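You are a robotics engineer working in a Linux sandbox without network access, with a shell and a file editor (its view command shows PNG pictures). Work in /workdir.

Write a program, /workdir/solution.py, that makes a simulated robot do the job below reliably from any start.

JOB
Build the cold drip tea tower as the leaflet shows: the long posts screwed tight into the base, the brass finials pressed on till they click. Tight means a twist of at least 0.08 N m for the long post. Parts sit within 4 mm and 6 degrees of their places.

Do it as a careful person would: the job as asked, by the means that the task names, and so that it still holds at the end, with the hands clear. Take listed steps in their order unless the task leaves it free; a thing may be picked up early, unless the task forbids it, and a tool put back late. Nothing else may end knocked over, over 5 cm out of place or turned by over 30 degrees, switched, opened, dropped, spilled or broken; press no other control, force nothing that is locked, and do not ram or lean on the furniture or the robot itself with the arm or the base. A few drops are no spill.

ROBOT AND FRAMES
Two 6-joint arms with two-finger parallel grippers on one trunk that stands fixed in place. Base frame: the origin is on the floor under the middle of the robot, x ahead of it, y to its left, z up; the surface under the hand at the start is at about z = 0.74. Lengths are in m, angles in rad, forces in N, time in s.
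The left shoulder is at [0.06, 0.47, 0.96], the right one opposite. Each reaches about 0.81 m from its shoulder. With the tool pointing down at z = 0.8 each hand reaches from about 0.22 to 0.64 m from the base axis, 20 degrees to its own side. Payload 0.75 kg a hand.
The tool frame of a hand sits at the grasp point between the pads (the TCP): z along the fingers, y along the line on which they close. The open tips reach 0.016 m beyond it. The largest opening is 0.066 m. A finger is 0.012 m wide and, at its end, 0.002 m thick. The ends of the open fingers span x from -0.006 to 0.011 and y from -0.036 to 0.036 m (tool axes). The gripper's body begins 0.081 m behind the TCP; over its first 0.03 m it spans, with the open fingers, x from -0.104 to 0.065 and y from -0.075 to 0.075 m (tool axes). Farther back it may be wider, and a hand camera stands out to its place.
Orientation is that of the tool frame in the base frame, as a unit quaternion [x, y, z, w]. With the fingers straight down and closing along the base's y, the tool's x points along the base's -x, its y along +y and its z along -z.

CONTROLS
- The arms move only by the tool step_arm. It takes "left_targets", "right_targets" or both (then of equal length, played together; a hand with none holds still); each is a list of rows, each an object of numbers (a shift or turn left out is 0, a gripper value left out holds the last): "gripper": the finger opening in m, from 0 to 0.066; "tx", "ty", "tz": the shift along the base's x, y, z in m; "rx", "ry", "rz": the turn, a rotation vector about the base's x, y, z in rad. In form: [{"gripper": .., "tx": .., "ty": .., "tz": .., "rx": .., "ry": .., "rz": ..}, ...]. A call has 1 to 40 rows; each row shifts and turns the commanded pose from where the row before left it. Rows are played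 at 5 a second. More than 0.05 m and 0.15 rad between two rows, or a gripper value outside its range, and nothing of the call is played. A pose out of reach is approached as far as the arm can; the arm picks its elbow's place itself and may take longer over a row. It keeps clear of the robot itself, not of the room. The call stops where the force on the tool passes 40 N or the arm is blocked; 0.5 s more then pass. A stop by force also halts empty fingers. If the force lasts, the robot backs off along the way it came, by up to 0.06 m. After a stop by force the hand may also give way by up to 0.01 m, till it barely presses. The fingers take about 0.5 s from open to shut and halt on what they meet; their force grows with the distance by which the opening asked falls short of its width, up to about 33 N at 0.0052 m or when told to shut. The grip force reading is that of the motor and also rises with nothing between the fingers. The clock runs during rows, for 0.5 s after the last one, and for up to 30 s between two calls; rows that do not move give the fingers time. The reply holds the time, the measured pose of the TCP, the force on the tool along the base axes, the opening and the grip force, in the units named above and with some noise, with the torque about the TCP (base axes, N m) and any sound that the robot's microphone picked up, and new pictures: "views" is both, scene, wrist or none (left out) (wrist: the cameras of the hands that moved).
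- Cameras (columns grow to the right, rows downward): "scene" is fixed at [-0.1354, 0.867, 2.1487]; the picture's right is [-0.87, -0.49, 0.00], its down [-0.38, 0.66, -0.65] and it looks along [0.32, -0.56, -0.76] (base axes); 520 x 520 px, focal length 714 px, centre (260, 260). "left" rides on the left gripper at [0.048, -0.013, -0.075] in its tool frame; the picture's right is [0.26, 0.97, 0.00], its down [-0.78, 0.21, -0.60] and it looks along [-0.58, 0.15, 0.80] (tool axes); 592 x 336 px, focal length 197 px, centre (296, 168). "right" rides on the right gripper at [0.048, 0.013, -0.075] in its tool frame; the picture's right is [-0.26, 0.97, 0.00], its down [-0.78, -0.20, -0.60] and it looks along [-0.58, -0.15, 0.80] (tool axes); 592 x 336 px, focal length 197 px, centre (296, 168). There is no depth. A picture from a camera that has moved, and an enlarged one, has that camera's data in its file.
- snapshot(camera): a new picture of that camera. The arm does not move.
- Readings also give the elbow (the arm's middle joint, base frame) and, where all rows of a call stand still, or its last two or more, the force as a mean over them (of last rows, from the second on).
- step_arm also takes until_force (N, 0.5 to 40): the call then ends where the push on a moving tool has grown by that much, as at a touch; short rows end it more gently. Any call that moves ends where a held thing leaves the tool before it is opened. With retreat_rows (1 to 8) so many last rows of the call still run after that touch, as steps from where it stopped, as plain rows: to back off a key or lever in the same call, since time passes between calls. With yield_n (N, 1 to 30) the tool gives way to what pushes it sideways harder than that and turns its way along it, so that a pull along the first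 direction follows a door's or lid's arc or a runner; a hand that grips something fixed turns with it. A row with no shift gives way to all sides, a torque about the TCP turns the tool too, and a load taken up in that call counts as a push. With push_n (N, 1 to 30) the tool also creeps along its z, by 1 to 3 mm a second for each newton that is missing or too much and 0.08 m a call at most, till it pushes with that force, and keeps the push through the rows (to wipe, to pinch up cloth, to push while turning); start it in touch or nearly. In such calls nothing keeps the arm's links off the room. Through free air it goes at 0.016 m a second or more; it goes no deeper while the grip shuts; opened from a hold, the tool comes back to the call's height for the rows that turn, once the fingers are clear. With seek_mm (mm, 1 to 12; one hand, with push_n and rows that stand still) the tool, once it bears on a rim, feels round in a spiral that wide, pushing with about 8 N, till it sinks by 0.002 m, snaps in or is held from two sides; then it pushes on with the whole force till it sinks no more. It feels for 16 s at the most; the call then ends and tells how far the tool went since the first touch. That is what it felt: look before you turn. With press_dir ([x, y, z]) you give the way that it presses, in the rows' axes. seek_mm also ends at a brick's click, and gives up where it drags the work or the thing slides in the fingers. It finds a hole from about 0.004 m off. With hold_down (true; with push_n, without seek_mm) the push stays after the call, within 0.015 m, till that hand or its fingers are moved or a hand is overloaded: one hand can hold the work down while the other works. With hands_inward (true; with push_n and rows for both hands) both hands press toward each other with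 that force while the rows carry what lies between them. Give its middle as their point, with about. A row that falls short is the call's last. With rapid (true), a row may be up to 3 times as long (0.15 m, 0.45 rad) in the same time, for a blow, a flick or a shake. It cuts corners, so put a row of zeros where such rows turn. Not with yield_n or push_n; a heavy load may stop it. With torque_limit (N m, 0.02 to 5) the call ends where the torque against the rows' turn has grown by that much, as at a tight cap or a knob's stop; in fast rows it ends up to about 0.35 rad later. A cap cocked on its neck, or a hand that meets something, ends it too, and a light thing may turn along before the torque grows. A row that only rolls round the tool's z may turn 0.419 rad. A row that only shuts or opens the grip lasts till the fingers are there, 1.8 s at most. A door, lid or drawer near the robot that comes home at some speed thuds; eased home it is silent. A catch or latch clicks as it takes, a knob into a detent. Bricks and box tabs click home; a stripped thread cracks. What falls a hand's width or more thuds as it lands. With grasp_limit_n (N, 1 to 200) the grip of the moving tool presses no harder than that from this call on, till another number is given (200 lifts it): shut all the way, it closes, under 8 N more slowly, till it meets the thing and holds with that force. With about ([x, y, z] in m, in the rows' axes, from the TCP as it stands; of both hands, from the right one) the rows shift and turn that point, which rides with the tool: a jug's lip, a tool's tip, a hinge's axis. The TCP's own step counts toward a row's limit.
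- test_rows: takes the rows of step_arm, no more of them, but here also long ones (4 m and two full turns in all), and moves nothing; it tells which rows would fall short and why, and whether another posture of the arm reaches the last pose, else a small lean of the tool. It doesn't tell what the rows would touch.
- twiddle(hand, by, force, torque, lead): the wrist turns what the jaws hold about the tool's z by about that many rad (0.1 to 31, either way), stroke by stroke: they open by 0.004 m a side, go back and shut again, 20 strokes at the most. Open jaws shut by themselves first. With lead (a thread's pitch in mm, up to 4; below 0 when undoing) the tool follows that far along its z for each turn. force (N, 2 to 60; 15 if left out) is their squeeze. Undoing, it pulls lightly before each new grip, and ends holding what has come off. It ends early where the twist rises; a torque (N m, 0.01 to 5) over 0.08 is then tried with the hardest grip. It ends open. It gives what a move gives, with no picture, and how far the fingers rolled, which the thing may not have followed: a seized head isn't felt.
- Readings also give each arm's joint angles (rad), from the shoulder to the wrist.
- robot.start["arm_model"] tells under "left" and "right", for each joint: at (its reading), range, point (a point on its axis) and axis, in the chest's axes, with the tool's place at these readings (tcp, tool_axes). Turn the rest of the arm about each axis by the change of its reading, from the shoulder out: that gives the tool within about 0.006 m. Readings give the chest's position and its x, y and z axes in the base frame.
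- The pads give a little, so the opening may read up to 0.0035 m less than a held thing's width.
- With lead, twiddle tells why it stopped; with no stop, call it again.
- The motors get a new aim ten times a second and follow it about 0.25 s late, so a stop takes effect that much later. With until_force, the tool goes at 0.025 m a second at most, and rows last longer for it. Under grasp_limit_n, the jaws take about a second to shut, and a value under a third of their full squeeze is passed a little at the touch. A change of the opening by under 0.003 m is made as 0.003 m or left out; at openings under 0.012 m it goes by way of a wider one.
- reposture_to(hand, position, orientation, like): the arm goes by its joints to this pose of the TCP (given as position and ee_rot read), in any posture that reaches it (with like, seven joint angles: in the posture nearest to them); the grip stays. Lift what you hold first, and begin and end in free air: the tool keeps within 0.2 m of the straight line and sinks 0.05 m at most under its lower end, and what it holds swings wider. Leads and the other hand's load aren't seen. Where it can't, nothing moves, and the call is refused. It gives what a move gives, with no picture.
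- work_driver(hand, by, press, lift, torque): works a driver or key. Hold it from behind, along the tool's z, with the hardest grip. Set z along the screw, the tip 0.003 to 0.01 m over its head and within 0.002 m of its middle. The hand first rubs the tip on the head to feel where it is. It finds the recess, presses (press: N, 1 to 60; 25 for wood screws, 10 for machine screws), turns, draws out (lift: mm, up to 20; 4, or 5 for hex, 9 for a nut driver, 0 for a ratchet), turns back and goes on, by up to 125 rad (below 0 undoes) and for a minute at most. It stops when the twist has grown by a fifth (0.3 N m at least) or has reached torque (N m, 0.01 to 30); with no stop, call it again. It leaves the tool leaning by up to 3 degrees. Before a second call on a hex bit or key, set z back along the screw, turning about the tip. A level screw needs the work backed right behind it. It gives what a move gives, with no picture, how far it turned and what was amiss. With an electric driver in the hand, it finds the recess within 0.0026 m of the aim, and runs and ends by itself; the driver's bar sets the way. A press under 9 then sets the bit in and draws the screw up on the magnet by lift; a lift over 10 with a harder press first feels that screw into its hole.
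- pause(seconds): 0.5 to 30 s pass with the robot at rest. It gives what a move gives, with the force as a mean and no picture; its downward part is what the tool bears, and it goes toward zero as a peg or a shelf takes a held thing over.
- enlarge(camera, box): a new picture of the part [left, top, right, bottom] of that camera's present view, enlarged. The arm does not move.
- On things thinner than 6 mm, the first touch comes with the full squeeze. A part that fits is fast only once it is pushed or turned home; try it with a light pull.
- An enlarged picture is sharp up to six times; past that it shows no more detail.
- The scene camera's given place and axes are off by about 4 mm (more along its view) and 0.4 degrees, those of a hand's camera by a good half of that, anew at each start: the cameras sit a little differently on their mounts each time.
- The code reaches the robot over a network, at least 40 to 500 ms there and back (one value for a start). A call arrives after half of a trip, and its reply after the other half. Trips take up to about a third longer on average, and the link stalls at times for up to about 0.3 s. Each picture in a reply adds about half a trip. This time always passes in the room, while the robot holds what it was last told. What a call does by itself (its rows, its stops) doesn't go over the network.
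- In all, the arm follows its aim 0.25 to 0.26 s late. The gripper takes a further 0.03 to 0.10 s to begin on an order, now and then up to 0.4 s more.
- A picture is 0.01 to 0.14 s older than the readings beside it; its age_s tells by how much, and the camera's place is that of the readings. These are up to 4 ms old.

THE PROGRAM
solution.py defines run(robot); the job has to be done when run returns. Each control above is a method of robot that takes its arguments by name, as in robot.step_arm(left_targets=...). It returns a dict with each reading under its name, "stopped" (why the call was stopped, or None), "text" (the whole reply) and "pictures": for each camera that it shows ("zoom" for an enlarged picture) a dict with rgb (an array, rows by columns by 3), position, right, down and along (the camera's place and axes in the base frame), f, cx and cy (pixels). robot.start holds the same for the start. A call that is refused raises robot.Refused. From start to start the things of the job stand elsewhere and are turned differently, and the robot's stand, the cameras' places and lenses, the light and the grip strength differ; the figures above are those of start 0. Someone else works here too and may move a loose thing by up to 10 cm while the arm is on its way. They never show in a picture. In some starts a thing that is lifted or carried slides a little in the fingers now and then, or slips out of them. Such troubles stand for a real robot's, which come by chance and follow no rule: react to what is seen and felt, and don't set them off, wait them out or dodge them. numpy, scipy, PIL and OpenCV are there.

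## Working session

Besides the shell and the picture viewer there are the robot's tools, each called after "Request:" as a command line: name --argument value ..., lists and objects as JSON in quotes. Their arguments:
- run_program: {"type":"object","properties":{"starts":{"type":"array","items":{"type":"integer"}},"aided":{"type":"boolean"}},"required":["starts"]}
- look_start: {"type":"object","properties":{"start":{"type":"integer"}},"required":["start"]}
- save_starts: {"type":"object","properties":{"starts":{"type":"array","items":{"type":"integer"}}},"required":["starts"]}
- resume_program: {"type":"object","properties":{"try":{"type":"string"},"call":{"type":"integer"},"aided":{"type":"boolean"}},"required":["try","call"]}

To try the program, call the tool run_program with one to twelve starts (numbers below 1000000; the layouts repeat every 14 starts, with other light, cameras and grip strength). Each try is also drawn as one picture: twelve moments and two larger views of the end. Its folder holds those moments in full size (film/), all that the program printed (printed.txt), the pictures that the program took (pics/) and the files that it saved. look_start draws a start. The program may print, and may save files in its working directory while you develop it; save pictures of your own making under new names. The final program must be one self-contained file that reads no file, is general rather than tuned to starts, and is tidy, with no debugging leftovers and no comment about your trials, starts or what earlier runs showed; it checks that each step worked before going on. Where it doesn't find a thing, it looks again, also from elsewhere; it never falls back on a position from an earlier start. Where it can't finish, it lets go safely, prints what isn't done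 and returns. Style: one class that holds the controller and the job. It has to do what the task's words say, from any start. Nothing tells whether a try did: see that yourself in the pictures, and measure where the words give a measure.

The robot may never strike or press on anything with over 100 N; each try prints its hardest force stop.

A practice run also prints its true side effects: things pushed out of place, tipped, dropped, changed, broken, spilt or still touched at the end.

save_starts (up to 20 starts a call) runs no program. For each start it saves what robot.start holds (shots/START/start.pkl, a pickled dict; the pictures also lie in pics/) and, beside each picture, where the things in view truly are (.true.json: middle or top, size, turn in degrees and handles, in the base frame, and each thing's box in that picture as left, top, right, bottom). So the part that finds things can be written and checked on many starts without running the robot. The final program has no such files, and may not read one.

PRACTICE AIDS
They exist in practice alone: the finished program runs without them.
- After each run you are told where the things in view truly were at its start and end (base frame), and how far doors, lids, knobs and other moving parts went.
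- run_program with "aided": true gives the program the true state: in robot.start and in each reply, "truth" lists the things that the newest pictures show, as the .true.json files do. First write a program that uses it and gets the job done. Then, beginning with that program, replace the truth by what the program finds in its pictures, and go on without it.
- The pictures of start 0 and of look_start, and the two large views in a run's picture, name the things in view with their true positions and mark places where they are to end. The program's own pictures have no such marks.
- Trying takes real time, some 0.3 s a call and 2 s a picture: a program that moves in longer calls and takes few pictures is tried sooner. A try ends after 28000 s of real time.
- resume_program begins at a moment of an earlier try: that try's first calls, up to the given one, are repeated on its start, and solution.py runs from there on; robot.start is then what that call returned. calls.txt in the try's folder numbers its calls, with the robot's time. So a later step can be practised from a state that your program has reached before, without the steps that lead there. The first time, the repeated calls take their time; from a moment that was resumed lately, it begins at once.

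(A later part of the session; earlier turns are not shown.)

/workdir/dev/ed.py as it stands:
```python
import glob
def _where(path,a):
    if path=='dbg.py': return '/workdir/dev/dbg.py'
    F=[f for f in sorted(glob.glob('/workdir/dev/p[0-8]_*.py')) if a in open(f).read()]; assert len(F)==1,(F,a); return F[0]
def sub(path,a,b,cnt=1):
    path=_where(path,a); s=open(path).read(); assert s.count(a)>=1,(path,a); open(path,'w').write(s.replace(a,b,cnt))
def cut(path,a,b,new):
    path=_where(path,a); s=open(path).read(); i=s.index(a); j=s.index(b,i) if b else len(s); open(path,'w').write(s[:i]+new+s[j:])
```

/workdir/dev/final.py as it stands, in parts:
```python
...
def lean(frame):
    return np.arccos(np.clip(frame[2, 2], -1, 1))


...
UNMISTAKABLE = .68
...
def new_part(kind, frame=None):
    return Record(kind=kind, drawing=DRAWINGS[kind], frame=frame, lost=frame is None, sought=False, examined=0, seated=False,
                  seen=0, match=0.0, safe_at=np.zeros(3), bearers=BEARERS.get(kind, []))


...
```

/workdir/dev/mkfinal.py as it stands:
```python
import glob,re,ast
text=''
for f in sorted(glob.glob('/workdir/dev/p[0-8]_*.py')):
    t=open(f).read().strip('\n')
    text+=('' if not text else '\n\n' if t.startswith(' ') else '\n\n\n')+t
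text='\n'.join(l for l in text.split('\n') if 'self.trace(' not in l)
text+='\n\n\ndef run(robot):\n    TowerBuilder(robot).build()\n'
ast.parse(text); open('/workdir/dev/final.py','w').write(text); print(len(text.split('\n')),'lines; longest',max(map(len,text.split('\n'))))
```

Request:
run_program --starts '[109,81,67,53,39,107]' --aided true

```text
start 109: the program ran to its end; ended at 333 s after 112 calls; force stops 0; side effects: none; picture: runs/039_start109/film.png
truly, at the start (base frame, m): ring shelf middle [0.52, 0.315, 0.767], turned -90.0 degrees; ring shelf middle [0.34, 0.215, 0.767], turned -90.0 degrees; short post middle [0.47, -0.14, 0.802], turned -90.0 degrees; short post middle [0.47, -0.21, 0.802], turned -90.0 degrees; short post middle [0.47, -0.28, 0.802], turned -90.0 degrees; tea flask middle [0.282, -0.123, 0.795], turned 114.0 degrees; leaf glass middle [0.27, 0.006, 0.786], turned -51.0 degrees; water globe middle [0.295, -0.384, 0.813], turned -46.0 degrees; globe lid middle [0.575, -0.03, 0.765], turned -90.0 degrees; brass finial middle [0.493, 0.153, 0.763], turned -19.0 degrees; long post middle [0.565, -0.21, 0.836], turned 90.0 degrees; brass finial middle [0.671, 0.176, 0.753], turned -21.0 degrees; long post middle [0.565, -0.28, 0.836], turned 90.0 degrees; brass finial middle [0.58, 0.055, 0.763], turned 90.0 degrees; tower base middle [0.435, 0.01, 0.761], turned -90.0 degrees; drip tower board middle [0.435, 0.01, 0.765], turned -90.0 degrees
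truly, at the end (base frame, m): ring shelf middle [0.52, 0.315, 0.767], turned -90.0 degrees; ring shelf middle [0.34, 0.215, 0.767], turned -90.0 degrees; short post middle [0.47, -0.14, 0.802], turned -90.0 degrees; short post middle [0.47, -0.21, 0.802], turned -90.0 degrees; short post middle [0.47, -0.28, 0.802], turned -90.0 degrees; tea flask middle [0.282, -0.123, 0.795], turned 114.0 degrees; leaf glass middle [0.27, 0.006, 0.786], turned -51.0 degrees; water globe middle [0.295, -0.384, 0.813], turned -46.0 degrees; globe lid middle [0.575, -0.03, 0.765], turned -90.0 degrees; long post middle [0.565, -0.14, 0.836], turned 90.0 degrees; brass finial middle [0.493, 0.153, 0.763], turned -19.0 degrees; long post middle [0.565, -0.21, 0.836], turned 90.0 degrees; brass finial middle [0.671, 0.176, 0.753], turned -21.0 degrees; long post middle [0.565, -0.28, 0.836], turned 90.0 degrees; brass finial middle [0.58, 0.055, 0.763], turned 90.0 degrees

start 81: the program ran to its end; ended at 313 s after 110 calls; force stops 0; side effects: none; picture: runs/039_start81/film.png
truly, at the start (base frame, m): ring shelf middle [0.52, 0.315, 0.767], turned -90.0 degrees; ring shelf middle [0.34, 0.215, 0.767], turned -90.0 degrees; short post middle [0.47, -0.14, 0.802], turned -90.0 degrees; short post middle [0.47, -0.21, 0.802], turned -90.0 degrees; short post middle [0.47, -0.28, 0.802], turned -90.0 degrees; tea flask middle [0.282, -0.123, 0.795], turned 114.0 degrees; leaf glass middle [0.27, 0.006, 0.786], turned -51.0 degrees; water globe middle [0.295, -0.384, 0.813], turned -46.0 degrees; globe lid middle [0.575, -0.03, 0.765], turned -90.0 degrees; long post middle [0.565, -0.14, 0.836], turned 90.0 degrees; brass finial middle [0.493,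 0.153, 0.763], turned -19.0 degrees; long post middle [0.565, -0.21, 0.836], turned 90.0 degrees; brass finial middle [0.671, 0.176, 0.753], turned -21.0 degrees; long post middle [0.565, -0.28, 0.836], turned 90.0 degrees; tower base middle [0.435, 0.01, 0.761], turned -90.0 degrees; drip tower board middle [0.435, 0.01, 0.765], turned -90.0 degrees
truly, at the end (base frame, m): ring shelf middle [0.52, 0.315, 0.767], turned -90.0 degrees; ring shelf middle [0.34, 0.215, 0.767], turned -90.0 degrees; short post middle [0.47, -0.14, 0.802], turned -90.0 degrees; short post middle [0.47, -0.21, 0.802], turned -90.0 degrees; short post middle [0.47, -0.28, 0.802], turned -90.0 degrees; tea flask middle [0.282, -0.123, 0.795], turned 114.0 degrees; leaf glass middle [0.27, 0.006, 0.786], turned -51.0 degrees; water globe middle [0.295, -0.384, 0.813], turned -46.0 degrees; globe lid middle [0.575, -0.03, 0.765], turned -90.0 degrees; long post middle [0.565, -0.14, 0.836], turned 90.0 degrees; brass finial middle [0.493, 0.153, 0.763], turned -19.0 degrees; long post middle [0.565, -0.21, 0.836], turned 90.0 degrees; brass finial middle [0.671, 0.176, 0.753], turned -21.0 degrees; long post middle [0.565, -0.28, 0.836], turned 90.0 degrees; brass finial middle [0.58, 0.055, 0.763], turned 90.0 degrees

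start 67: the program ran to its end; ended at 368 s after 132 calls; force stops 0; side effects: none; picture: runs/039_start67/film.png
truly, at the start (base frame, m): ring shelf middle [0.52, 0.315, 0.767], turned -90.0 degrees; ring shelf middle [0.34, 0.215, 0.767], turned -90.0 degrees; short post middle [0.47, -0.14, 0.802], turned -90.0 degrees; short post middle [0.47, -0.21, 0.802], turned -90.0 degrees; short post middle [0.47, -0.28, 0.802], turned -90.0 degrees; tea flask middle [0.282, -0.123, 0.795], turned 114.0 degrees; leaf glass middle [0.27, 0.006, 0.786], turned -51.0 degrees; water globe middle [0.295, -0.384, 0.813], turned -46.0 degrees; globe lid middle [0.575, -0.03, 0.765], turned -90.0 degrees; long post middle [0.565, -0.14, 0.836], turned 90.0 degrees; brass finial middle [0.493, 0.153, 0.763], turned -19.0 degrees; long post middle [0.565, -0.21, 0.836], turned 90.0 degrees; brass finial middle [0.671, 0.176, 0.753], turned -21.0 degrees; long post middle [0.565, -0.28, 0.836], turned 90.0 degrees; brass finial middle [0.58, 0.055, 0.763], turned 90.0 degrees; tower base middle [0.435, 0.01, 0.761], turned -90.0 degrees
truly, at the end (base frame, m): ring shelf middle [0.52, 0.315, 0.767], turned -90.0 degrees; ring shelf middle [0.34, 0.215, 0.767], turned -90.0 degrees; short post middle [0.47, -0.14, 0.802], turned -90.0 degrees; short post middle [0.47, -0.21, 0.802], turned -90.0 degrees; short post middle [0.47, -0.28, 0.802], turned -90.0 degrees; tea flask middle [0.282, -0.123, 0.795], turned 114.0 degrees; leaf glass middle [0.27, 0.006, 0.786], turned -51.0 degrees; water globe middle [0.295, -0.384, 0.813], turned -46.0 degrees; globe lid middle [0.575, -0.03, 0.765], turned -90.0 degrees; long post middle [0.565, -0.14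, 0.836], turned 90.0 degrees; brass finial middle [0.493, 0.153, 0.763], turned -19.0 degrees; long post middle [0.565, -0.21, 0.836], turned 90.0 degrees; brass finial middle [0.671, 0.176, 0.753], turned -21.0 degrees; long post middle [0.565, -0.28, 0.836], turned 90.0 degrees; brass finial middle [0.58, 0.055, 0.763], turned 90.0 degrees

start 53: the program ran to its end; ended at 255 s after 94 calls; force stops 0; side effects: none; picture: runs/039_start53/film.png
truly, at the start (base frame, m): ring shelf middle [0.52, 0.315, 0.767], turned -90.0 degrees; ring shelf middle [0.34, 0.215, 0.767], turned -90.0 degrees; short post middle [0.47, -0.14, 0.802], turned -90.0 degrees; short post middle [0.47, -0.21, 0.802], turned -90.0 degrees; short post middle [0.47, -0.28, 0.802], turned -90.0 degrees; tea flask middle [0.282, -0.123, 0.795], turned 114.0 degrees; leaf glass middle [0.27, 0.006, 0.786], turned -51.0 degrees; water globe middle [0.295, -0.384, 0.813], turned -46.0 degrees; globe lid middle [0.575, -0.03, 0.765], turned -90.0 degrees; long post middle [0.565, -0.14, 0.836], turned 90.0 degrees; brass finial middle [0.493, 0.153, 0.763], turned -19.0 degrees; long post middle [0.565, -0.21, 0.836], turned 90.0 degrees; brass finial middle [0.671, 0.176, 0.753], turned -21.0 degrees; long post middle [0.565, -0.28, 0.836], turned 90.0 degrees; brass finial middle [0.58, 0.055, 0.763], turned 90.0 degrees; wiper cage middle [0.47, -0.8, 0.775], turned -90.0 degrees
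truly, at the end (base frame, m): ring shelf middle [0.52, 0.315, 0.767], turned -90.0 degrees; ring shelf middle [0.34, 0.215, 0.767], turned -90.0 degrees; short post middle [0.47, -0.14, 0.802], turned -90.0 degrees; short post middle [0.47, -0.21, 0.802], turned -90.0 degrees; short post middle [0.47, -0.28, 0.802], turned -90.0 degrees; tea flask middle [0.282, -0.123, 0.795], turned 114.0 degrees; leaf glass middle [0.27, 0.006, 0.786], turned -51.0 degrees; water globe middle [0.295, -0.384, 0.813], turned -46.0 degrees; globe lid middle [0.575, -0.03, 0.765], turned -90.0 degrees; long post middle [0.565, -0.14, 0.836], turned 90.0 degrees; brass finial middle [0.493, 0.153, 0.763], turned -19.0 degrees; long post middle [0.565, -0.21, 0.836], turned 90.0 degrees; brass finial middle [0.671, 0.176, 0.753], turned -21.0 degrees; long post middle [0.565, -0.28, 0.836], turned 90.0 degrees; brass finial middle [0.58, 0.055, 0.763], turned 90.0 degrees

start 39: the program ran to its end; ended at 452 s after 143 calls; force stops 0; side effects: none; picture: runs/039_start39/film.png
truly, at the start (base frame, m): ring shelf middle [0.52, 0.315, 0.767], turned -90.0 degrees; ring shelf middle [0.34, 0.215, 0.767], turned -90.0 degrees; short post middle [0.47, -0.14, 0.802], turned -90.0 degrees; short post middle [0.47, -0.21, 0.802], turned -90.0 degrees; short post middle [0.47, -0.28, 0.802], turned -90.0 degrees; tea flask middle [0.282, -0.123, 0.795], turned 114.0 degrees; leaf glass middle [0.27, 0.006, 0.786], turned -51.0 degrees; water globe middle [0.295, -0.384, 0.813], turned -46.0 degrees; globe lid middle [0.575, -0.03, 0.765], turned -90.0 degrees; long post middle [0.565, -0.14, 0.836], turned 90.0 degrees; brass finial middle [0.493,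 0.153, 0.763], turned -19.0 degrees; long post middle [0.565, -0.21, 0.836], turned 90.0 degrees; brass finial middle [0.671, 0.176, 0.753], turned -21.0 degrees; long post middle [0.565, -0.28, 0.836], turned 90.0 degrees; brass finial middle [0.58, 0.055, 0.763], turned 90.0 degrees; tower base middle [0.435, 0.01, 0.761], turned -90.0 degrees
truly, at the end (base frame, m): ring shelf middle [0.52, 0.315, 0.767], turned -90.0 degrees; ring shelf middle [0.34, 0.215, 0.767], turned -90.0 degrees; short post middle [0.47, -0.14, 0.802], turned -90.0 degrees; short post middle [0.47, -0.21, 0.802], turned -90.0 degrees; short post middle [0.47, -0.28, 0.802], turned -90.0 degrees; tea flask middle [0.282, -0.123, 0.795], turned 114.0 degrees; leaf glass middle [0.27, 0.006, 0.786], turned -51.0 degrees; water globe middle [0.295, -0.384, 0.813], turned -46.0 degrees; globe lid middle [0.575, -0.03, 0.765], turned -90.0 degrees; long post middle [0.565, -0.14, 0.836], turned 90.0 degrees; brass finial middle [0.493, 0.153, 0.763], turned -19.0 degrees; long post middle [0.565, -0.21, 0.836], turned 90.0 degrees; brass finial middle [0.671, 0.176, 0.753], turned -21.0 degrees; long post middle [0.565, -0.28, 0.836], turned 90.0 degrees; brass finial middle [0.58, 0.055, 0.763], turned 90.0 degrees

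start 107: the program ran to its end; ended at 344 s after 108 calls; force stops 0; side effects: none; picture: runs/039_start107/film.png
truly, at the start (base frame, m): ring shelf middle [0.57, 0.365, 0.767], turned -90.0 degrees; ring shelf middle [0.39, 0.265, 0.767], turned -90.0 degrees; short post middle [0.52, -0.09, 0.802], turned -90.0 degrees; short post middle [0.52, -0.16, 0.802], turned -90.0 degrees; short post middle [0.52, -0.23, 0.802], turned -90.0 degrees; tea flask middle [0.32, -0.16, 0.795], turned 176.0 degrees; leaf glass middle [0.595, -0.328, 0.786], turned -42.0 degrees; water globe middle [0.45, -0.341, 0.813], turned -163.0 degrees; globe lid middle [0.321, 0.043, 0.765], turned -4.0 degrees; long post middle [0.615, -0.09, 0.836], turned 90.0 degrees; brass finial middle [0.701, 0.208, 0.751], turned -125.0 degrees; long post middle [0.615, -0.16, 0.836], turned 90.0 degrees; brass finial middle [0.454, 0.423, 0.763], turned 55.0 degrees; long post middle [0.615, -0.23, 0.836], turned 90.0 degrees; brass finial middle [0.63, 0.105, 0.763], turned 90.0 degrees; tower base middle [0.485, 0.06, 0.761], turned -90.0 degrees
truly, at the end (base frame, m): ring shelf middle [0.57, 0.365, 0.767], turned -90.0 degrees; ring shelf middle [0.39, 0.265, 0.767], turned -90.0 degrees; short post middle [0.52, -0.09, 0.802], turned -90.0 degrees; short post middle [0.52, -0.16, 0.802], turned -90.0 degrees; short post middle [0.52, -0.23, 0.802], turned -90.0 degrees; tea flask middle [0.32, -0.16, 0.795], turned 176.0 degrees; leaf glass middle [0.595, -0.328, 0.786], turned -42.0 degrees; water globe middle [0.45, -0.341, 0.813], turned -163.0 degrees; globe lid middle [0.321, 0.043, 0.765], turned -4.0 degrees; long post middle [0.615, -0.09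, 0.836], turned 90.0 degrees; brass finial middle [0.701, 0.208, 0.751], turned -125.0 degrees; long post middle [0.615, -0.16, 0.836], turned 90.0 degrees; brass finial middle [0.454, 0.423, 0.763], turned 55.0 degrees; long post middle [0.615, -0.23, 0.836], turned 90.0 degrees; brass finial middle [0.63, 0.105, 0.763], turned 90.0 degrees
```

```bash
cd /workdir; cp dev/final.py solution.py; for s in 109 81 67 53 39 107; do echo "--- $s"; grep -v "^   [a-z]" runs/039_start$s/log.txt | grep -v CKPT | cut -c1-120; done; diff dev/final.py dev/old/v12/final.py; python3 -m pyflakes solution.py 2>&1 | head
```

```text
--- 109
!  search 63 t143 ['glass', 'globe', 'flask', 'lid', 'finial', 'finial', 'finial']
== found mid [670.5 182.5 753.9] lean 143 axis [-60.7   1.9 -79.5] match 0.00/0 examined 0 [([0.671, 0.176, 0.753], -21.
forced mid [671.5 181.6 753. ] lean 0 axis [  0.   0. 100.] match 0.00/0 examined 0 [([0.671, 0.176, 0.753], -21.0, 143,
grasp left 0.5494790893193807 True
   87 t267 finial 42 0.52 [11.8  1.5  3.2 -0.4 -0.2 -0. ] F [ 0.4 -0.3 -0.5] w66.0
setback it was not clear how the finial lay
after mid [670.2 185.2 753.9] lean 142 axis [-61.    1.8 -79.2] match 0.88/180 examined 1 [([0.671, 0.176, 0.753], -21.0
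grasp left 3.9392738239330116 True
   106 t313 finial 53 0.98 [-0.5 -2.1 -7.   2.6 -5.6 -6.3] F [ 1.1  0.1 -0.4] w66.0
identified mid [669.8 183.2 746.9] lean 143 axis [-60.5   2.3 -79.6] match 0.98/53 examined 1 [([0.671, 0.176, 0.753], -
--- 81
!  search 63 t137 ['glass', 'globe', 'flask', 'lid', 'finial', 'finial', 'finial']
== found mid [669.9 184.5 753.9] lean 143 axis [-60.4   2.3 -79.6] match 0.00/0 examined 0 [([0.671, 0.176, 0.753], -21.
forced mid [670.5 183.9 753. ] lean 0 axis [  0.   0. 100.] match 0.00/0 examined 0 [([0.671, 0.176, 0.753], -21.0, 143,
grasp left 0.5620530761630439 True
   85 t248 finial 43 0.53 [-8.6 -1.2  1.4 -0.1 -0.  -0. ] F [-0.4 -0.7  0.2] w66.0
setback it was not clear how the finial lay
after mid [669.6 182.  753.9] lean 143 axis [-60.5   1.7 -79.6] match 0.91/148 examined 1 [([0.671, 0.176, 0.753], -21.0
grasp left 4.253614748352626 True
   104 t294 finial 53 0.98 [ 0.2  0.1 -5.1  1.1 -2.5 -2.5] F [ 0.6 -0.6 -0.5] w66.0
identified mid [669.8 182.1 748.8] lean 143 axis [-60.3   1.9 -79.7] match 0.98/53 examined 1 [([0.671, 0.176, 0.753], -
--- 67
!  search 63 t135 ['glass', 'globe', 'flask', 'lid', 'finial', 'finial', 'finial']
== found mid [666.9 182.4 753.9] lean 143 axis [-60.7   1.5 -79.4] match 0.00/0 examined 0 [([0.671, 0.176, 0.753], -21.
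forced mid [667.5 183.3 753. ] lean 0 axis [  0.   0. 100.] match 0.00/0 examined 0 [([0.671, 0.176, 0.753], -21.0, 143,
grasp left 0.5582597452150143 True
   85 t246 finial 39 0.51 [-6.1 -0.7  2.   0.4  0.  -0. ] F [-0.2  0.7 -0.5] w66.0
setback the finial is not where it was
after mid [667.5 183.3 753. ] lean 0 axis [  0.   0. 100.] match 0.51/39 examined 0 [([0.671, 0.176, 0.753], -21.0, 143,
!  search 100 t267 ['finial']
after search mid [666.5 181.6 753.9] lean 142 axis [-61.2   2.4 -79.1] match 0.51/39 examined 0 [([0.671, 0.176, 0.753],
grasp left 3.6893108897238704 True
   125 t345 finial 53 0.96 [-0.3 -0.1 -6.8 -0.4 -2.2  0.8] F [ 0.5  0.1 -0.5] w66.0
identified mid [666.2 181.5 747.1] lean 142 axis [-61.    2.3 -79.2] match 0.96/53 examined 0 [([0.671, 0.176, 0.753], -
--- 53
!  search 63 t148 ['glass', 'globe', 'flask', 'lid', 'finial', 'finial', 'finial']
== found mid [668.7 184.4 756.4] lean 28 axis [46.6  0.8 88.5] match 0.00/0 examined 0 [([0.671, 0.176, 0.753], -21.0, 1
forced mid [671.3 187.3 753. ] lean 0 axis [  0.   0. 100.] match 0.00/0 examined 0 [([0.671, 0.176, 0.753], -21.0, 143,
grasp left 0.558266302383881 True
   69 t187 finial 41 0.66 [12.2 -4.1  2.  -0.1  0.1  0. ] F [-0.7  0.   0. ] w65.9
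setback it was not clear how the finial lay
after mid [666.2 183.9 753.9] lean 143 axis [-60.6   1.7 -79.5] match 0.89/200 examined 1 [([0.671, 0.176, 0.753], -21.0
grasp left 3.989010109693237 True
   88 t237 finial 53 0.94 [-0.1 -0.4 -6.4  2.1 -5.5 -5. ] F [-0.2 -0.6  0.5] w65.9
identified mid [666.2 183.6 747.5] lean 143 axis [-60.2   2.2 -79.8] match 0.94/53 examined 1 [([0.671, 0.176, 0.753], -
--- 39
!  search 63 t155 ['glass', 'globe', 'flask', 'lid', 'finial', 'finial', 'finial']
== found mid [666.8 181.2 753.9] lean 142 axis [-61.    1.1 -79.3] match 0.00/0 examined 0 [([0.671, 0.176, 0.753], -21.
forced mid [667.5 182.4 753. ] lean 0 axis [  0.   0. 100.] match 0.00/0 examined 0 [([0.671, 0.176, 0.753], -21.0, 143,
grasp left 0.5582995702921489 True
   96 t302 finial 41 0.51 [-10.7  -1.2   1.5   0.1   0.1  -0. ] F [ 0.1 -0.2  0.2] w66.0
setback the finial is not where it was
after mid [667.5 182.4 753. ] lean 0 axis [  0.   0. 100.] match 0.51/41 examined 0 [([0.671, 0.176, 0.753], -21.0, 143,
!  search 111 t329 ['finial']
after search mid [667.2 181.6 753.9] lean 142 axis [-61.    2.1 -79.2] match 0.51/41 examined 0 [([0.671, 0.176, 0.753],
grasp left 3.9181475851893035 True
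   136 t426 finial 53 0.98 [-0.1  0.5 -6.9 -0.2 -3.7  0.3] F [-1.1  1.1 -0.4] w66.0
identified mid [667.1 182.1 747. ] lean 143 axis [-60.7   2.  -79.4] match 0.98/53 examined 0 [([0.671, 0.176, 0.753], -
--- 107
!  search 63 t154 ['glass', 'globe', 'flask', 'lid', 'finial', 'finial', 'finial']
== found mid [703.9 204.7 751.3] lean 86 axis [ 82.2 -56.5   6.2] match 0.00/0 examined 0 [([0.701, 0.208, 0.751], -125.
forced mid [702.8 202.6 753. ] lean 0 axis [  0.   0. 100.] match 0.00/0 examined 0 [([0.701, 0.208, 0.751], -125.0, 87,
grasp left 0.7546172084163957 True
   85 t272 finial 40 0.53 [ 3.5  4.   2.   0.6  0.1 -0. ] F [0.6 0.1 0. ] w66.1
setback it was not clear how the finial lay
after mid [703.1 203.3 752.1] lean 87 axis [ 82.6 -56.1   5.2] match 0.85/205 examined 1 [([0.701, 0.208, 0.751], -125.0
grasp left 10.54264386404665 False
   103 t326 finial 49 0.96 [ 3.5  0.3  1.3 -1.6 -2.4 -3.2] F [-0.3 -0.4  0.4] w66.1
identified mid [706.5 203.5 753.4] lean 87 axis [ 82.5 -56.3   5.5] match 0.96/49 examined 1 [([0.701, 0.208, 0.751], -1
312,313d311
< # A finial's outline is much the same from all sides: from close by, this share of it has to show to tell how it lies.
< UNMISTAKABLE = .68
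402,403c400,401
<     return Record(kind=kind, drawing=DRAWINGS[kind], frame=frame, lost=frame is None, sought=False, examined=0, seated=False,
<                   seen=0, match=0.0, safe_at=np.zeros(3), bearers=BEARERS.get(kind, []))
---
>     return Record(kind=kind, drawing=DRAWINGS[kind], frame=frame, lost=frame is None, sought=False, seated=False, seen=0, match=0.0,
>                   safe_at=np.zeros(3), bearers=BEARERS.get(kind, []))
1326,1334d1323
<     def identify(self, arm, part):
<         """Makes sure, with the hand that is about to take it, that the part is there and lies as it was thought to."""
<         if not self.locate([self.close_up(self.camera_of(arm), part)], part, .012):
<             part.lost = not part.seated
<             raise Setback(f"the {part.kind} is not where it was")
<         if part.kind == "finial" and part.match < UNMISTAKABLE and part.examined < 2 and not part.seated:
<             self.examine(part)
<             raise Setback("it was not clear how the finial lay")
< 
1340,1345c1329,1336
<         self.identify(arm, part)
<         goal = backed(part.frame @ grasp.tool, .028)
<         self.glide(arm, goal)
<         self.settle(arm, place(goal), .002)
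<         self.locate([self.close_up(self.camera_of(arm), part)], part, .004)
<         self.settle(arm, place(backed(part.frame @ grasp.tool, .013)), .002)
---
>         for reach, back in ((.012, .028), (.004, .013)):
>             if not self.locate([self.close_up(self.camera_of(arm), part)], part, reach) and back > .02:
>                 part.lost = not part.seated
>                 raise Setback(f"the {part.kind} is not where it was")
>             goal = backed(part.frame @ grasp.tool, back)
>             if back > .02:
>                 self.glide(arm, goal)
>             self.settle(arm, place(goal), .002)
1801c1792
<                 self.park(arm, ASIDE)
---
>                 self.park(arm)
1837,1840c1828
<         """Fits a roughly placed part, which may tilt that far, to the views. Tells how well they bear it out.
< 
<         Where the part seems sunk into the table, the cameras are taken to be that much higher, within their doubt.
<         """
---
>         """Fits a roughly placed part, which may tilt that far, to the views. Tells how well they bear it out."""
1852,1855c1840
<                 sunk = max((self.surface(points) - points)[:, 2].max(), 0)
<                 part.frame = shifted(part.frame, sunk * UP)
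<                 for camera in cameras:
<                     camera.frame = shifted(camera.frame, min(sunk, 2 * camera.doubt) * UP)
---
>                 part.frame = shifted(part.frame, max((self.surface(points) - points)[:, 2].max(), 0) * UP)
1872,1873c1857,1858
<     def tumble(self, views, part, reach):
<         """The part's frame and those, of all directions within reach of its place, that the views bear out best."""
---
>     def tumble(self, views, part):
>         """The frames, of all directions near the part's place, that the views bear out best."""
1875c1860
<         centre, trials = landmark(part), [(np.inf, part.frame)]
---
>         centre, trials = landmark(part), []
1880c1865
<                 frames = shifted(part.frame, lattice(.003, reach, reach, reach / 3))
---
>                 frames = shifted(part.frame, lattice(.003, .012, .012, .003))
1883c1868
<         return [frame for _, frame in sorted(trials, key=lambda trial: -trial[0])[:8]]
---
>         return [frame for _, frame in sorted(trials, key=lambda trial: -trial[0])[:7]]
1937c1922
<         merits = [self.settle_on(views, probe, self.tumble(views, probe, .012)) for probe in probes]
---
>         merits = [self.settle_on(views, probe, [probe.frame] + self.tumble(views, probe)) for probe in probes]
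1945c1930
<                 self.accept(close, probe, self.tumble(close, probe, .018), leniency=.05)
---
>                 self.accept(close, probe, [probe.frame] + self.tumble(close, probe), leniency=.05)
1950,1951c1935,1936
<         views, azimuth = [self.close_up(self.scene, part)], None
<         for elevation in (1.2, .6, .6):
---
>         views = [self.close_up(self.scene, part)]
>         for elevation, azimuth in ((1.2, None), (.6, 0), (.6, np.pi / 2)):
1954d1938
<                 azimuth = np.arctan2(*(place(views[-1].camera.frame) - middle(part))[1::-1]) + np.pi / 2
1960,1961c1944
<         part.examined += 1
<         if self.settle_on(close, part, self.tumble(close, part, .018)) < FOUND[0] - .1:
---
>         if self.settle_on(close, part, [before] + self.tumble(close, part)) < FOUND[0] - .1:
python3.13: No module named pyflakes
```

```bash
cd /workdir/dev; python3 - <<'E'
from ed import *
sub('','''        if part.kind == "finial" and part.match < UNMISTAKABLE and part.examined < 2 and not part.seated:
''','''        doubts = 2 if part.match < UNMISTAKABLE else lean(part.frame) > .1
        if part.kind == "finial" and part.examined < doubts and not part.seated:
''')
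sub('','UNMISTAKABLE = .68','UNMISTAKABLE = .72')
E
python3 mkfinal.py; cp final.py ../solution.py; mkdir -p old/v13; cp p[0-8]_*.py dbg.py final.py old/v13/; sed -n '/def identify/,/def take/p' ../solution.py; python3 -c "
import importlib.util,sys
s=importlib.util.spec_from_file_location('s','/workdir/solution.py'); m=importlib.util.module_from_spec(s); s.loader.exec_module(m); print('ok',m.new_part('finial').examined)"; rm -rf ../__pycache__
```

```text
2122 lines; longest 132
    def identify(self, arm, part):
        """Makes sure, with the hand that is about to take it, that the part is there and lies as it was thought to."""
        if not self.locate([self.close_up(self.camera_of(arm), part)], part, .012):
            part.lost = not part.seated
            raise Setback(f"the {part.kind} is not where it was")
        doubts = 2 if part.match < UNMISTAKABLE else lean(part.frame) > .1
        if part.kind == "finial" and part.examined < doubts and not part.seated:
            self.examine(part)
            raise Setback("it was not clear how the finial lay")

    def seize(self, grasp):
        """Comes at the part along the fingers, looking at it twice, and grips it."""
        arm, part, how = grasp.arm, grasp.part, HANDLING[grasp.part.kind]
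        self.travel(arm, inverse(arm, backed(part.frame @ grasp.tool, APPROACH)))
        self.grip(arm, how.opening)
        self.identify(arm, part)
        goal = backed(part.frame @ grasp.tool, .028)
        self.glide(arm, goal)
        self.settle(arm, place(goal), .002)
        self.locate([self.close_up(self.camera_of(arm), part)], part, .004)
        self.settle(arm, place(backed(part.frame @ grasp.tool, .013)), .002)
        self.settle(arm, place(part.frame @ grasp.tool), .001, tries=3)
        self.grip(arm, 0, grasp_limit_n=how.squeeze)
        if abs(arm.width - how.width) > .007:
            part.lost = not part.seated
            raise Setback(f"the {part.kind} is not between the fingers")
        arm.held, arm.hold, arm.grasp = part, np.linalg.inv(arm.frame) @ part.frame, grasp

    def take(self, grasp):
ok 0
```

Request:
run_program --starts '[114,115,116,117,118,119,120,121,122,123]' --aided false

```text
start 114: the program ran to its end; ended at 2176 s after 1076 calls; force stops 0; side effects: none; picture: runs/040_start114/film.png
truly, at the start (base frame, m): ring shelf middle [0.57, 0.315, 0.767], turned -90.0 degrees; ring shelf middle [0.39, 0.215, 0.767], turned -90.0 degrees; short post middle [0.52, -0.14, 0.802], turned -90.0 degrees; short post middle [0.52, -0.21, 0.802], turned -90.0 degrees; short post middle [0.52, -0.28, 0.802], turned -90.0 degrees; tea flask middle [0.358, -0.16, 0.795], turned -166.0 degrees; leaf glass middle [0.517, -0.36, 0.786], turned 86.0 degrees; water globe middle [0.344, -0.413, 0.803], turned -109.0 degrees; globe lid middle [0.625, -0.03, 0.765], turned -90.0 degrees; long post middle [0.615, -0.14, 0.836], turned 90.0 degrees; brass finial middle [0.35, 0.053, 0.763], turned 49.0 degrees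; long post middle [0.615, -0.21, 0.836], turned 90.0 degrees; brass finial middle [0.666, 0.165, 0.763], turned 161.0 degrees; long post middle [0.615, -0.28, 0.836], turned 90.0 degrees; brass finial middle [0.51, 0.148, 0.763], turned -174.0 degrees; tower base middle [0.485, 0.01, 0.761], turned -90.0 degrees
truly, at the end (base frame, m): ring shelf middle [0.481, 0.012, 0.898], turned -94.0 degrees; ring shelf middle [0.482, 0.012, 0.993], turned -94.0 degrees; short post middle [0.445, -0.042, 0.956], turned -87.0 degrees; short post middle [0.547, 0.007, 0.956], turned -36.0 degrees; short post middle [0.453, 0.071, 0.956], turned -25.0 degrees; tea flask middle [0.482, 0.013, 0.813], turned -100.0 degrees; leaf glass middle [0.481, 0.013, 0.909], turned 81.0 degrees; water globe middle [0.482, 0.013, 1.025], turned 7.0 degrees; globe lid middle [0.482, 0.013, 1.096], turned 175.0 degrees; long post middle [0.444, -0.042, 0.838], turned 108.0 degrees; brass finial middle [0.445, -0.042, 1.011], turned 43.0 degrees; long post middle [0.453, 0.072, 0.838], turned 97.0 degrees; brass finial middle [0.547, 0.007, 1.011], turned 126.0 degrees; long post middle [0.547, 0.007, 0.838], turned 75.0 degrees; brass finial middle [0.453, 0.071, 1.011], turned -170.0 degrees
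The tower is built.

start 115: the program ran to its end; ended at 1928 s after 1137 calls; force stops 0; side effects: none; picture: runs/040_start115/film.png
truly, at the start (base frame, m): ring shelf middle [0.57, 0.315, 0.767], turned -90.0 degrees; ring shelf middle [0.39, 0.215, 0.767], turned -90.0 degrees; short post middle [0.52, -0.14, 0.802], turned -90.0 degrees; short post middle [0.52, -0.21, 0.802], turned -90.0 degrees; short post middle [0.52, -0.28, 0.802], turned -90.0 degrees; tea flask middle [0.335, -0.013, 0.795], turned -65.0 degrees; leaf glass middle [0.583, -0.387, 0.786], turned 34.0 degrees; water globe middle [0.423, -0.21, 0.813], turned -170.0 degrees; globe lid middle [0.625, -0.03, 0.765], turned -90.0 degrees; long post middle [0.615, -0.14, 0.836], turned 90.0 degrees; brass finial middle [0.443, 0.329, 0.763], turned 5.0 degrees; long post middle [0.615, -0.21, 0.836], turned 90.0 degrees; brass finial middle [0.549, 0.145, 0.763], turned 26.0 degrees; long post middle [0.615, -0.28, 0.836], turned 90.0 degrees; brass finial middle [0.369, 0.089, 0.763], turned -168.0 degrees; wiper cage middle [0.52, -0.8, 0.775], turned -90.0 degrees
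truly, at the end (base frame, m): ring shelf middle [0.485, 0.011, 0.898], turned -90.0 degrees; ring shelf middle [0.487, 0.012, 0.993], turned -90.0 degrees; short post middle [0.453, -0.046, 0.956], turned -90.0 degrees; short post middle [0.453, 0.068, 0.956], turned -100.0 degrees; short post middle [0.553, 0.011, 0.956], turned -111.0 degrees; tea flask middle [0.486, 0.01, 0.813], turned -24.0 degrees; leaf glass middle [0.485, 0.011, 0.909], turned 64.0 degrees; water globe middle [0.488, 0.012, 1.025], turned 151.0 degrees; globe lid middle [0.487, 0.012, 1.096], turned 62.0 degrees; long post middle [0.453, -0.046, 0.838], turned 97.0 degrees; brass finial middle [0.453, 0.068, 1.011], turned -74.0 degrees; long post middle [0.453, 0.068, 0.838], turned 86.0 degrees; brass finial middle [0.553, 0.011, 1.011], turned 46.0 degrees; long post middle [0.552, 0.011, 0.838], turned 80.0 degrees; brass finial middle [0.453, -0.046, 1.011], turned 173.0 degrees
The tower is built.

start 116: the program ran to its end; ended at 2443 s after 1088 calls; force stops 0; side effects: none; picture: runs/040_start116/film.png
truly, at the start (base frame, m): ring shelf middle [0.57, 0.215, 0.767], turned -90.0 degrees; ring shelf middle [0.39, 0.115, 0.767], turned -90.0 degrees; short post middle [0.52, -0.24, 0.802], turned -90.0 degrees; short post middle [0.52, -0.31, 0.802], turned -90.0 degrees; short post middle [0.52, -0.38, 0.802], turned -90.0 degrees; tea flask middle [0.335, -0.141, 0.795], turned 163.0 degrees; leaf glass middle [0.44, -0.354, 0.786], turned 24.0 degrees; water globe middle [0.328, -0.466, 0.813], turned 81.0 degrees; globe lid middle [0.538, 0.078, 0.765], turned -56.0 degrees; long post middle [0.615, -0.24, 0.836], turned 90.0 degrees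; brass finial middle [0.656, 0.104, 0.763], turned -57.0 degrees; long post middle [0.615, -0.31, 0.836], turned 90.0 degrees; brass finial middle [0.359, -0.019, 0.763], turned 45.0 degrees; long post middle [0.615, -0.38, 0.836], turned 90.0 degrees; brass finial middle [0.656, -0.34, 0.763], turned 95.0 degrees; tower base middle [0.485, -0.09, 0.761], turned -90.0 degrees
truly, at the end (base frame, m): ring shelf middle [0.477, -0.094, 0.993], turned -95.0 degrees; ring shelf middle [0.477, -0.094, 0.898], turned -95.0 degrees; short post middle [0.449, -0.035, 0.956], turned -87.0 degrees; tea flask middle [0.478, -0.095, 0.813], turned -142.0 degrees; leaf glass middle [0.478, -0.094, 0.909], turned 89.0 degrees; water globe middle [0.476, -0.094, 1.025], turned 55.0 degrees; globe lid middle [0.476, -0.094, 1.096], turned -40.0 degrees; long post middle [0.449, -0.034, 0.838], turned 116.0 degrees; brass finial middle [0.449, -0.035, 1.011], turned -80.0 degrees; brass finial middle [0.544, -0.1, 1.011], turned 60.0 degrees; long post middle [0.439, -0.148, 0.838], turned 120.0 degrees; brass finial middle [0.44, -0.148, 1.011], turned 122.0 degrees
The tower is built.

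start 117: the program ran to its end; ended at 2128 s after 1042 calls; force stops 0; side effects: none; picture: runs/040_start117/film.png
truly, at the start (base frame, m): ring shelf middle [0.57, 0.365, 0.767], turned -90.0 degrees; ring shelf middle [0.39, 0.265, 0.767], turned -90.0 degrees; short post middle [0.52, -0.09, 0.802], turned -90.0 degrees; short post middle [0.52, -0.16, 0.802], turned -90.0 degrees; short post middle [0.52, -0.23, 0.802], turned -90.0 degrees; tea flask middle [0.33, 0.047, 0.795], turned -110.0 degrees; leaf glass middle [0.514, -0.321, 0.786], turned -82.0 degrees; water globe middle [0.379, -0.169, 0.813], turned -97.0 degrees; globe lid middle [0.35, -0.067, 0.765], turned -142.0 degrees; long post middle [0.615, -0.09, 0.836], turned 90.0 degrees; brass finial middle [0.664, 0.212, 0.763], turned 111.0 degrees; long post middle [0.615, -0.16, 0.836], turned 90.0 degrees; brass finial middle [0.502, 0.23, 0.763], turned 72.0 degrees; long post middle [0.615, -0.23, 0.836], turned 90.0 degrees; brass finial middle [0.574, 0.247, 0.763], turned -56.0 degrees; tower base middle [0.485, 0.06, 0.761], turned -90.0 degrees
truly, at the end (base frame, m): ring shelf middle [0.487, 0.065, 0.898], turned -88.0 degrees; ring shelf middle [0.487, 0.064, 0.993], turned -88.0 degrees; short post middle [0.455, 0.007, 0.956], turned -94.0 degrees; short post middle [0.452, 0.122, 0.956], turned -99.0 degrees; short post middle [0.553, 0.067, 0.956], turned -107.0 degrees; tea flask middle [0.487, 0.066, 0.813], turned -138.0 degrees; leaf glass middle [0.487, 0.065, 0.909], turned -90.0 degrees; water globe middle [0.487, 0.064, 1.025], turned -75.0 degrees; globe lid middle [0.487, 0.065, 1.096], turned -149.0 degrees; long post middle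 [0.552, 0.067, 0.838], turned 143.0 degrees; brass finial middle [0.455, 0.007, 1.011], turned 84.0 degrees; brass finial middle [0.553, 0.067, 1.011], turned 94.0 degrees; long post middle [0.451, 0.121, 0.838], turned 93.0 degrees; brass finial middle [0.452, 0.122, 1.011], turned -72.0 degrees
The tower is built.

start 118: the program ran to its end; ended at 2129 s after 1163 calls; force stops 0; side effects: none; picture: runs/040_start118/film.png
truly, at the start (base frame, m): ring shelf middle [0.52, 0.315, 0.767], turned -90.0 degrees; ring shelf middle [0.34, 0.215, 0.767], turned -90.0 degrees; short post middle [0.47, -0.14, 0.802], turned -90.0 degrees; short post middle [0.47, -0.21, 0.802], turned -90.0 degrees; short post middle [0.47, -0.28, 0.802], turned -90.0 degrees; tea flask middle [0.298, -0.155, 0.795], turned -57.0 degrees; leaf glass middle [0.479, -0.359, 0.786], turned 92.0 degrees; water globe middle [0.285, -0.414, 0.803], turned 63.0 degrees; globe lid middle [0.513, 0.175, 0.765], turned 132.0 degrees; long post middle [0.565, -0.14, 0.836], turned 90.0 degrees; brass finial middle [0.585, 0.163, 0.763], turned 53.0 degrees; long post middle [0.565, -0.21, 0.836], turned 90.0 degrees; brass finial middle [0.58, 0.115, 0.763], turned 90.0 degrees; long post middle [0.565, -0.28, 0.836], turned 90.0 degrees; brass finial middle [0.58, 0.055, 0.763], turned 90.0 degrees; tower base middle [0.435, 0.01, 0.761], turned -90.0 degrees
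truly, at the end (base frame, m): ring shelf middle [0.433, 0.01, 0.898], turned -91.0 degrees; ring shelf middle [0.434, 0.009, 0.993], turned 29.0 degrees; short post middle [0.399, -0.047, 0.956], turned -69.0 degrees; short post middle [0.402, 0.067, 0.956], turned -92.0 degrees; short post middle [0.5, 0.008, 0.956], turned -123.0 degrees; tea flask middle [0.434, 0.01, 0.813], turned 3.0 degrees; leaf glass middle [0.433, 0.012, 0.909], turned 91.0 degrees; water globe middle [0.433, 0.01, 1.025], turned -168.0 degrees; globe lid middle [0.434, 0.009, 1.096], turned 132.0 degrees; long post middle [0.399, -0.047, 0.838], turned 120.0 degrees; brass finial middle [0.399, -0.048, 1.011], turned 51.0 degrees; long post middle [0.402, 0.067, 0.838], turned 98.0 degrees; brass finial middle [0.402, 0.067, 1.011], turned 70.0 degrees; long post middle [0.499, 0.008, 0.838], turned 88.0 degrees; brass finial middle [0.5, 0.008, 1.011], turned 108.0 degrees
Setback: the post does not screw in.
The tower is built.

start 119: the program ran to its end; ended at 2108 s after 1281 calls; force stops 0; side effects: none; picture: runs/040_start119/film.png
truly, at the start (base frame, m): ring shelf middle [0.57, 0.365, 0.767], turned -90.0 degrees; ring shelf middle [0.39, 0.265, 0.767], turned -90.0 degrees; short post middle [0.52, -0.09, 0.802], turned -90.0 degrees; short post middle [0.52, -0.16, 0.802], turned -90.0 degrees; short post middle [0.52, -0.23, 0.802], turned -90.0 degrees; tea flask middle [0.38, -0.09, 0.795], turned -90.0 degrees; leaf glass middle [0.311, 0.079, 0.786], turned 178.0 degrees; water globe middle [0.452, -0.357, 0.803], turned -178.0 degrees; globe lid middle [0.625, 0.02, 0.765], turned -90.0 degrees; long post middle [0.615, -0.09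, 0.836], turned 90.0 degrees; brass finial middle [0.554, 0.22, 0.763], turned -157.0 degrees; long post middle [0.615, -0.16, 0.836], turned 90.0 degrees; brass finial middle [0.63, 0.165, 0.763], turned 90.0 degrees; long post middle [0.615, -0.23, 0.836], turned 90.0 degrees; brass finial middle [0.606, 0.253, 0.763], turned -97.0 degrees; tower base middle [0.485, 0.06, 0.761], turned -90.0 degrees
truly, at the end (base frame, m): ring shelf middle [0.488, 0.06, 0.898], turned -89.0 degrees; ring shelf middle [0.487, 0.06, 0.993], turned 151.0 degrees; short post middle [0.553, 0.061, 0.956], turned -58.0 degrees; short post middle [0.453, 0.116, 0.956], turned -48.0 degrees; short post middle [0.455, 0.001, 0.956], turned -50.0 degrees; tea flask middle [0.486, 0.059, 0.813], turned -68.0 degrees; leaf glass middle [0.488, 0.061, 0.909], turned -161.0 degrees; water globe middle [0.488, 0.06, 1.025], turned -87.0 degrees; globe lid middle [0.488, 0.06, 1.096], turned -100.0 degrees; long post middle [0.453, 0.116, 0.838], turned 121.0 degrees; brass finial middle [0.553, 0.061, 1.011], turned -145.0 degrees; long post middle [0.455, 0.002, 0.838], turned 110.0 degrees; brass finial middle [0.454, 0.001, 1.011], turned 79.0 degrees; long post middle [0.553, 0.061, 0.838], turned 91.0 degrees; brass finial middle [0.453, 0.116, 1.011], turned -125.0 degrees
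Setback: the left arm was stopped in row 8 (left hand): the held thing left the tool; the commanded pose is now the measured one.
The tower is built.

start 120: the program ran to its end; ended at 2083 s after 1180 calls; force stops 0; side effects: none; picture: runs/040_start120/film.png
truly, at the start (base frame, m): ring shelf middle [0.57, 0.365, 0.767], turned -90.0 degrees; ring shelf middle [0.39, 0.265, 0.767], turned -90.0 degrees; short post middle [0.52, -0.09, 0.802], turned -90.0 degrees; short post middle [0.52, -0.16, 0.802], turned -90.0 degrees; short post middle [0.52, -0.23, 0.802], turned -90.0 degrees; tea flask middle [0.336, 0.004, 0.795], turned -177.0 degrees; leaf glass middle [0.529, -0.316, 0.786], turned -101.0 degrees; water globe middle [0.432, -0.198, 0.813], turned -91.0 degrees; globe lid middle [0.625, 0.02, 0.765], turned -90.0 degrees; long post middle [0.615, -0.09, 0.836], turned 90.0 degrees; brass finial middle [0.511, 0.219, 0.763], turned -163.0 degrees; long post middle [0.615, -0.16, 0.836], turned 90.0 degrees; brass finial middle [0.601, 0.203, 0.763], turned -120.0 degrees; long post middle [0.615, -0.23, 0.836], turned 90.0 degrees; brass finial middle [0.569, 0.256, 0.763], turned 7.0 degrees; tower base middle [0.485, 0.06, 0.761], turned -90.0 degrees
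truly, at the end (base frame, m): ring shelf middle [0.491, 0.056, 0.898], turned -90.0 degrees; ring shelf middle [0.491, 0.055, 0.993], turned 151.0 degrees; short post middle [0.458, -0.002, 0.956], turned -82.0 degrees; short post middle [0.457, 0.113, 0.956], turned -131.0 degrees; short post middle [0.556, 0.056, 0.956], turned -117.0 degrees; tea flask middle [0.491, 0.055, 0.813], turned 175.0 degrees; leaf glass middle [0.49, 0.057, 0.909], turned -103.0 degrees; water globe middle [0.491, 0.054, 1.025], turned -32.0 degrees; globe lid middle [0.491, 0.055, 1.096], turned -114.0 degrees; long post middle [0.556, 0.056, 0.838], turned 130.0 degrees; brass finial middle [0.457, 0.113, 1.011], turned 171.0 degrees; brass finial middle [0.458, -0.002, 1.011], turned -115.0 degrees; long post middle [0.457, 0.112, 0.838], turned 88.0 degrees; brass finial middle [0.556, 0.055, 1.011], turned 9.0 degrees
Setback: the left arm was stopped in row 7 (left hand): the held thing left the tool; the commanded pose is now the measured one.
The tower is built.

start 121: the program ran to its end; ended at 2645 s after 1092 calls; force stops 0; side effects: none; picture: runs/040_start121/film.png
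truly, at the start (base frame, m): ring shelf middle [0.57, 0.365, 0.767], turned -90.0 degrees; ring shelf middle [0.39, 0.265, 0.767], turned -90.0 degrees; short post middle [0.52, -0.09, 0.802], turned -90.0 degrees; short post middle [0.52, -0.16, 0.802], turned -90.0 degrees; short post middle [0.52, -0.23, 0.802], turned -90.0 degrees; tea flask middle [0.32, -0.16, 0.795], turned 176.0 degrees; leaf glass middle [0.595, -0.328, 0.786], turned -42.0 degrees; water globe middle [0.45, -0.341, 0.813], turned -163.0 degrees; globe lid middle [0.321, 0.043, 0.765], turned -4.0 degrees; long post middle [0.615, -0.09, 0.836], turned 90.0 degrees; brass finial middle [0.701, 0.208, 0.751], turned -125.0 degrees; long post middle [0.615, -0.16, 0.836], turned 90.0 degrees; brass finial middle [0.454, 0.423, 0.763], turned 55.0 degrees; long post middle [0.615, -0.23, 0.836], turned 90.0 degrees; brass finial middle [0.63, 0.105, 0.763], turned 90.0 degrees; wiper cage middle [0.52, -0.75, 0.775], turned -90.0 degrees
truly, at the end (base frame, m): ring shelf middle [0.479, 0.064, 0.898], turned -89.0 degrees; ring shelf middle [0.48, 0.065, 0.993], turned -89.0 degrees; short post middle [0.546, 0.066, 0.956], turned -59.0 degrees; short post middle [0.447, 0.006, 0.956], turned -57.0 degrees; short post middle [0.445, 0.121, 0.956], turned -32.0 degrees; tea flask middle [0.479, 0.064, 0.813], turned -162.0 degrees; leaf glass middle [0.479, 0.065, 0.909], turned -40.0 degrees; water globe middle [0.481, 0.064, 1.025], turned -73.0 degrees; globe lid middle [0.481, 0.065, 1.096], turned 16.0 degrees; long post middle [0.448, 0.006, 0.838], turned 111.0 degrees; brass finial middle [0.447, 0.006, 1.011], turned -72.0 degrees; long post middle [0.445, 0.12, 0.838],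 turned 78.0 degrees; brass finial middle [0.445, 0.121, 1.011], turned 78.0 degrees; long post middle [0.546, 0.065, 0.838], turned 81.0 degrees; brass finial middle [0.546, 0.066, 1.011], turned 92.0 degrees
Setback: it was not clear how the finial lay.
The tower is built.

start 122: the program ran to its end; ended at 1714 s after 908 calls; force stops 0; side effects: none; picture: runs/040_start122/film.png
truly, at the start (base frame, m): ring shelf middle [0.52, 0.215, 0.767], turned -90.0 degrees; ring shelf middle [0.34, 0.115, 0.767], turned -90.0 degrees; short post middle [0.47, -0.24, 0.802], turned -90.0 degrees; short post middle [0.47, -0.31, 0.802], turned -90.0 degrees; short post middle [0.47, -0.38, 0.802], turned -90.0 degrees; tea flask middle [0.33, -0.24, 0.795], turned -90.0 degrees; leaf glass middle [0.534, -0.491, 0.786], turned 83.0 degrees; water globe middle [0.347, -0.352, 0.813], turned 107.0 degrees; globe lid middle [0.277, -0.158, 0.765], turned -95.0 degrees; long post middle [0.565, -0.24, 0.836], turned 90.0 degrees; brass finial middle [0.384, 0.264, 0.763], turned 22.0 degrees; long post middle [0.565, -0.31, 0.836], turned 90.0 degrees; brass finial middle [0.463, 0.086, 0.763], turned -17.0 degrees; long post middle [0.565, -0.38, 0.836], turned 90.0 degrees; brass finial middle [0.505, 0.089, 0.763], turned 6.0 degrees; tower base middle [0.435, -0.09, 0.761], turned -90.0 degrees
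truly, at the end (base frame, m): ring shelf middle [0.433, -0.092, 0.993], turned -92.0 degrees; ring shelf middle [0.432, -0.091, 0.898], turned -92.0 degrees; short post middle [0.397, -0.148, 0.956], turned -72.0 degrees; short post middle [0.402, -0.033, 0.956], turned -84.0 degrees; short post middle [0.498, -0.094, 0.956], turned -103.0 degrees; tea flask middle [0.433, -0.091, 0.813], turned -20.0 degrees; leaf glass middle [0.432, -0.09, 0.909], turned 120.0 degrees; water globe middle [0.432, -0.093, 1.025], turned -164.0 degrees; globe lid middle [0.433, -0.094, 1.096], turned -148.0 degrees; long post middle [0.499, -0.094, 0.838], turned 113.0 degrees; brass finial middle [0.397, -0.148, 1.011], turned 80.0 degrees; long post middle [0.402, -0.033, 0.838], turned 118.0 degrees; brass finial middle [0.498, -0.095, 1.011], turned 3.0 degrees; long post middle [0.397, -0.147, 0.838], turned 124.0 degrees; brass finial middle [0.402, -0.033, 1.011], turned -37.0 degrees
The tower is built.

start 123: the program ran to its end; ended at 2109 s after 1157 calls; force stops 0; side effects: none; picture: runs/040_start123/film.png
truly, at the start (base frame, m): ring shelf middle [0.52, 0.315, 0.767], turned -90.0 degrees; ring shelf middle [0.34, 0.215, 0.767], turned -90.0 degrees; short post middle [0.47, -0.14, 0.802], turned -90.0 degrees; short post middle [0.47, -0.21, 0.802], turned -90.0 degrees; short post middle [0.47, -0.28, 0.802], turned -90.0 degrees; tea flask middle [0.282, -0.123, 0.795], turned 114.0 degrees; leaf glass middle [0.27, 0.006, 0.786], turned -51.0 degrees; water globe middle [0.295, -0.384, 0.813], turned -46.0 degrees; globe lid middle [0.575, -0.03, 0.765], turned -90.0 degrees; long post middle [0.565, -0.14, 0.836], turned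 90.0 degrees; brass finial middle [0.493, 0.153, 0.763], turned -19.0 degrees; long post middle [0.565, -0.21, 0.836], turned 90.0 degrees; brass finial middle [0.671, 0.176, 0.753], turned -21.0 degrees; long post middle [0.565, -0.28, 0.836], turned 90.0 degrees; brass finial middle [0.58, 0.055, 0.763], turned 90.0 degrees; tower base middle [0.435, 0.01, 0.761], turned -90.0 degrees
truly, at the end (base frame, m): ring shelf middle [0.437, 0.011, 0.898], turned -93.0 degrees; ring shelf middle [0.438, 0.012, 0.993], turned 27.0 degrees; short post middle [0.401, -0.044, 0.956], turned -75.0 degrees; short post middle [0.502, 0.008, 0.956], turned -45.0 degrees; short post middle [0.407, 0.07, 0.956], turned -20.0 degrees; tea flask middle [0.437, 0.011, 0.813], turned 132.0 degrees; leaf glass middle [0.436, 0.01, 0.909], turned -75.0 degrees; water globe middle [0.438, 0.011, 1.025], turned 61.0 degrees; globe lid middle [0.438, 0.011, 1.096], turned -52.0 degrees; long post middle [0.401, -0.043, 0.838], turned 117.0 degrees; brass finial middle [0.407, 0.07, 1.011], turned -20.0 degrees; long post middle [0.407, 0.071, 0.838], turned 96.0 degrees; brass finial middle [0.401, -0.044, 1.011], turned 70.0 degrees; long post middle [0.503, 0.008, 0.838], turned 67.0 degrees; brass finial middle [0.503, 0.008, 1.011], turned 107.0 degrees
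Setback: it was not clear how the finial lay.
The tower is built.
```

```bash
cd /workdir/runs; ls 040_start116/film; python3 - <<'E'
from PIL import Image,ImageDraw
im=Image.open('040_start116/film.png'); print(im.size)
E
for s in 118 119 120; do echo --- $s; grep -n -i "stop\|left the\|refus" 040_start$s/calls.txt | head; done
```

```text
00_0s.png
01_61s.png
02_121s.png
03_229s.png
04_389s.png
05_553s.png
06_884s.png
07_1220s.png
08_1507s.png
09_1771s.png
10_2185s.png
11_2443s.png
(1280, 1000)
--- 118
--- 119
--- 120
```

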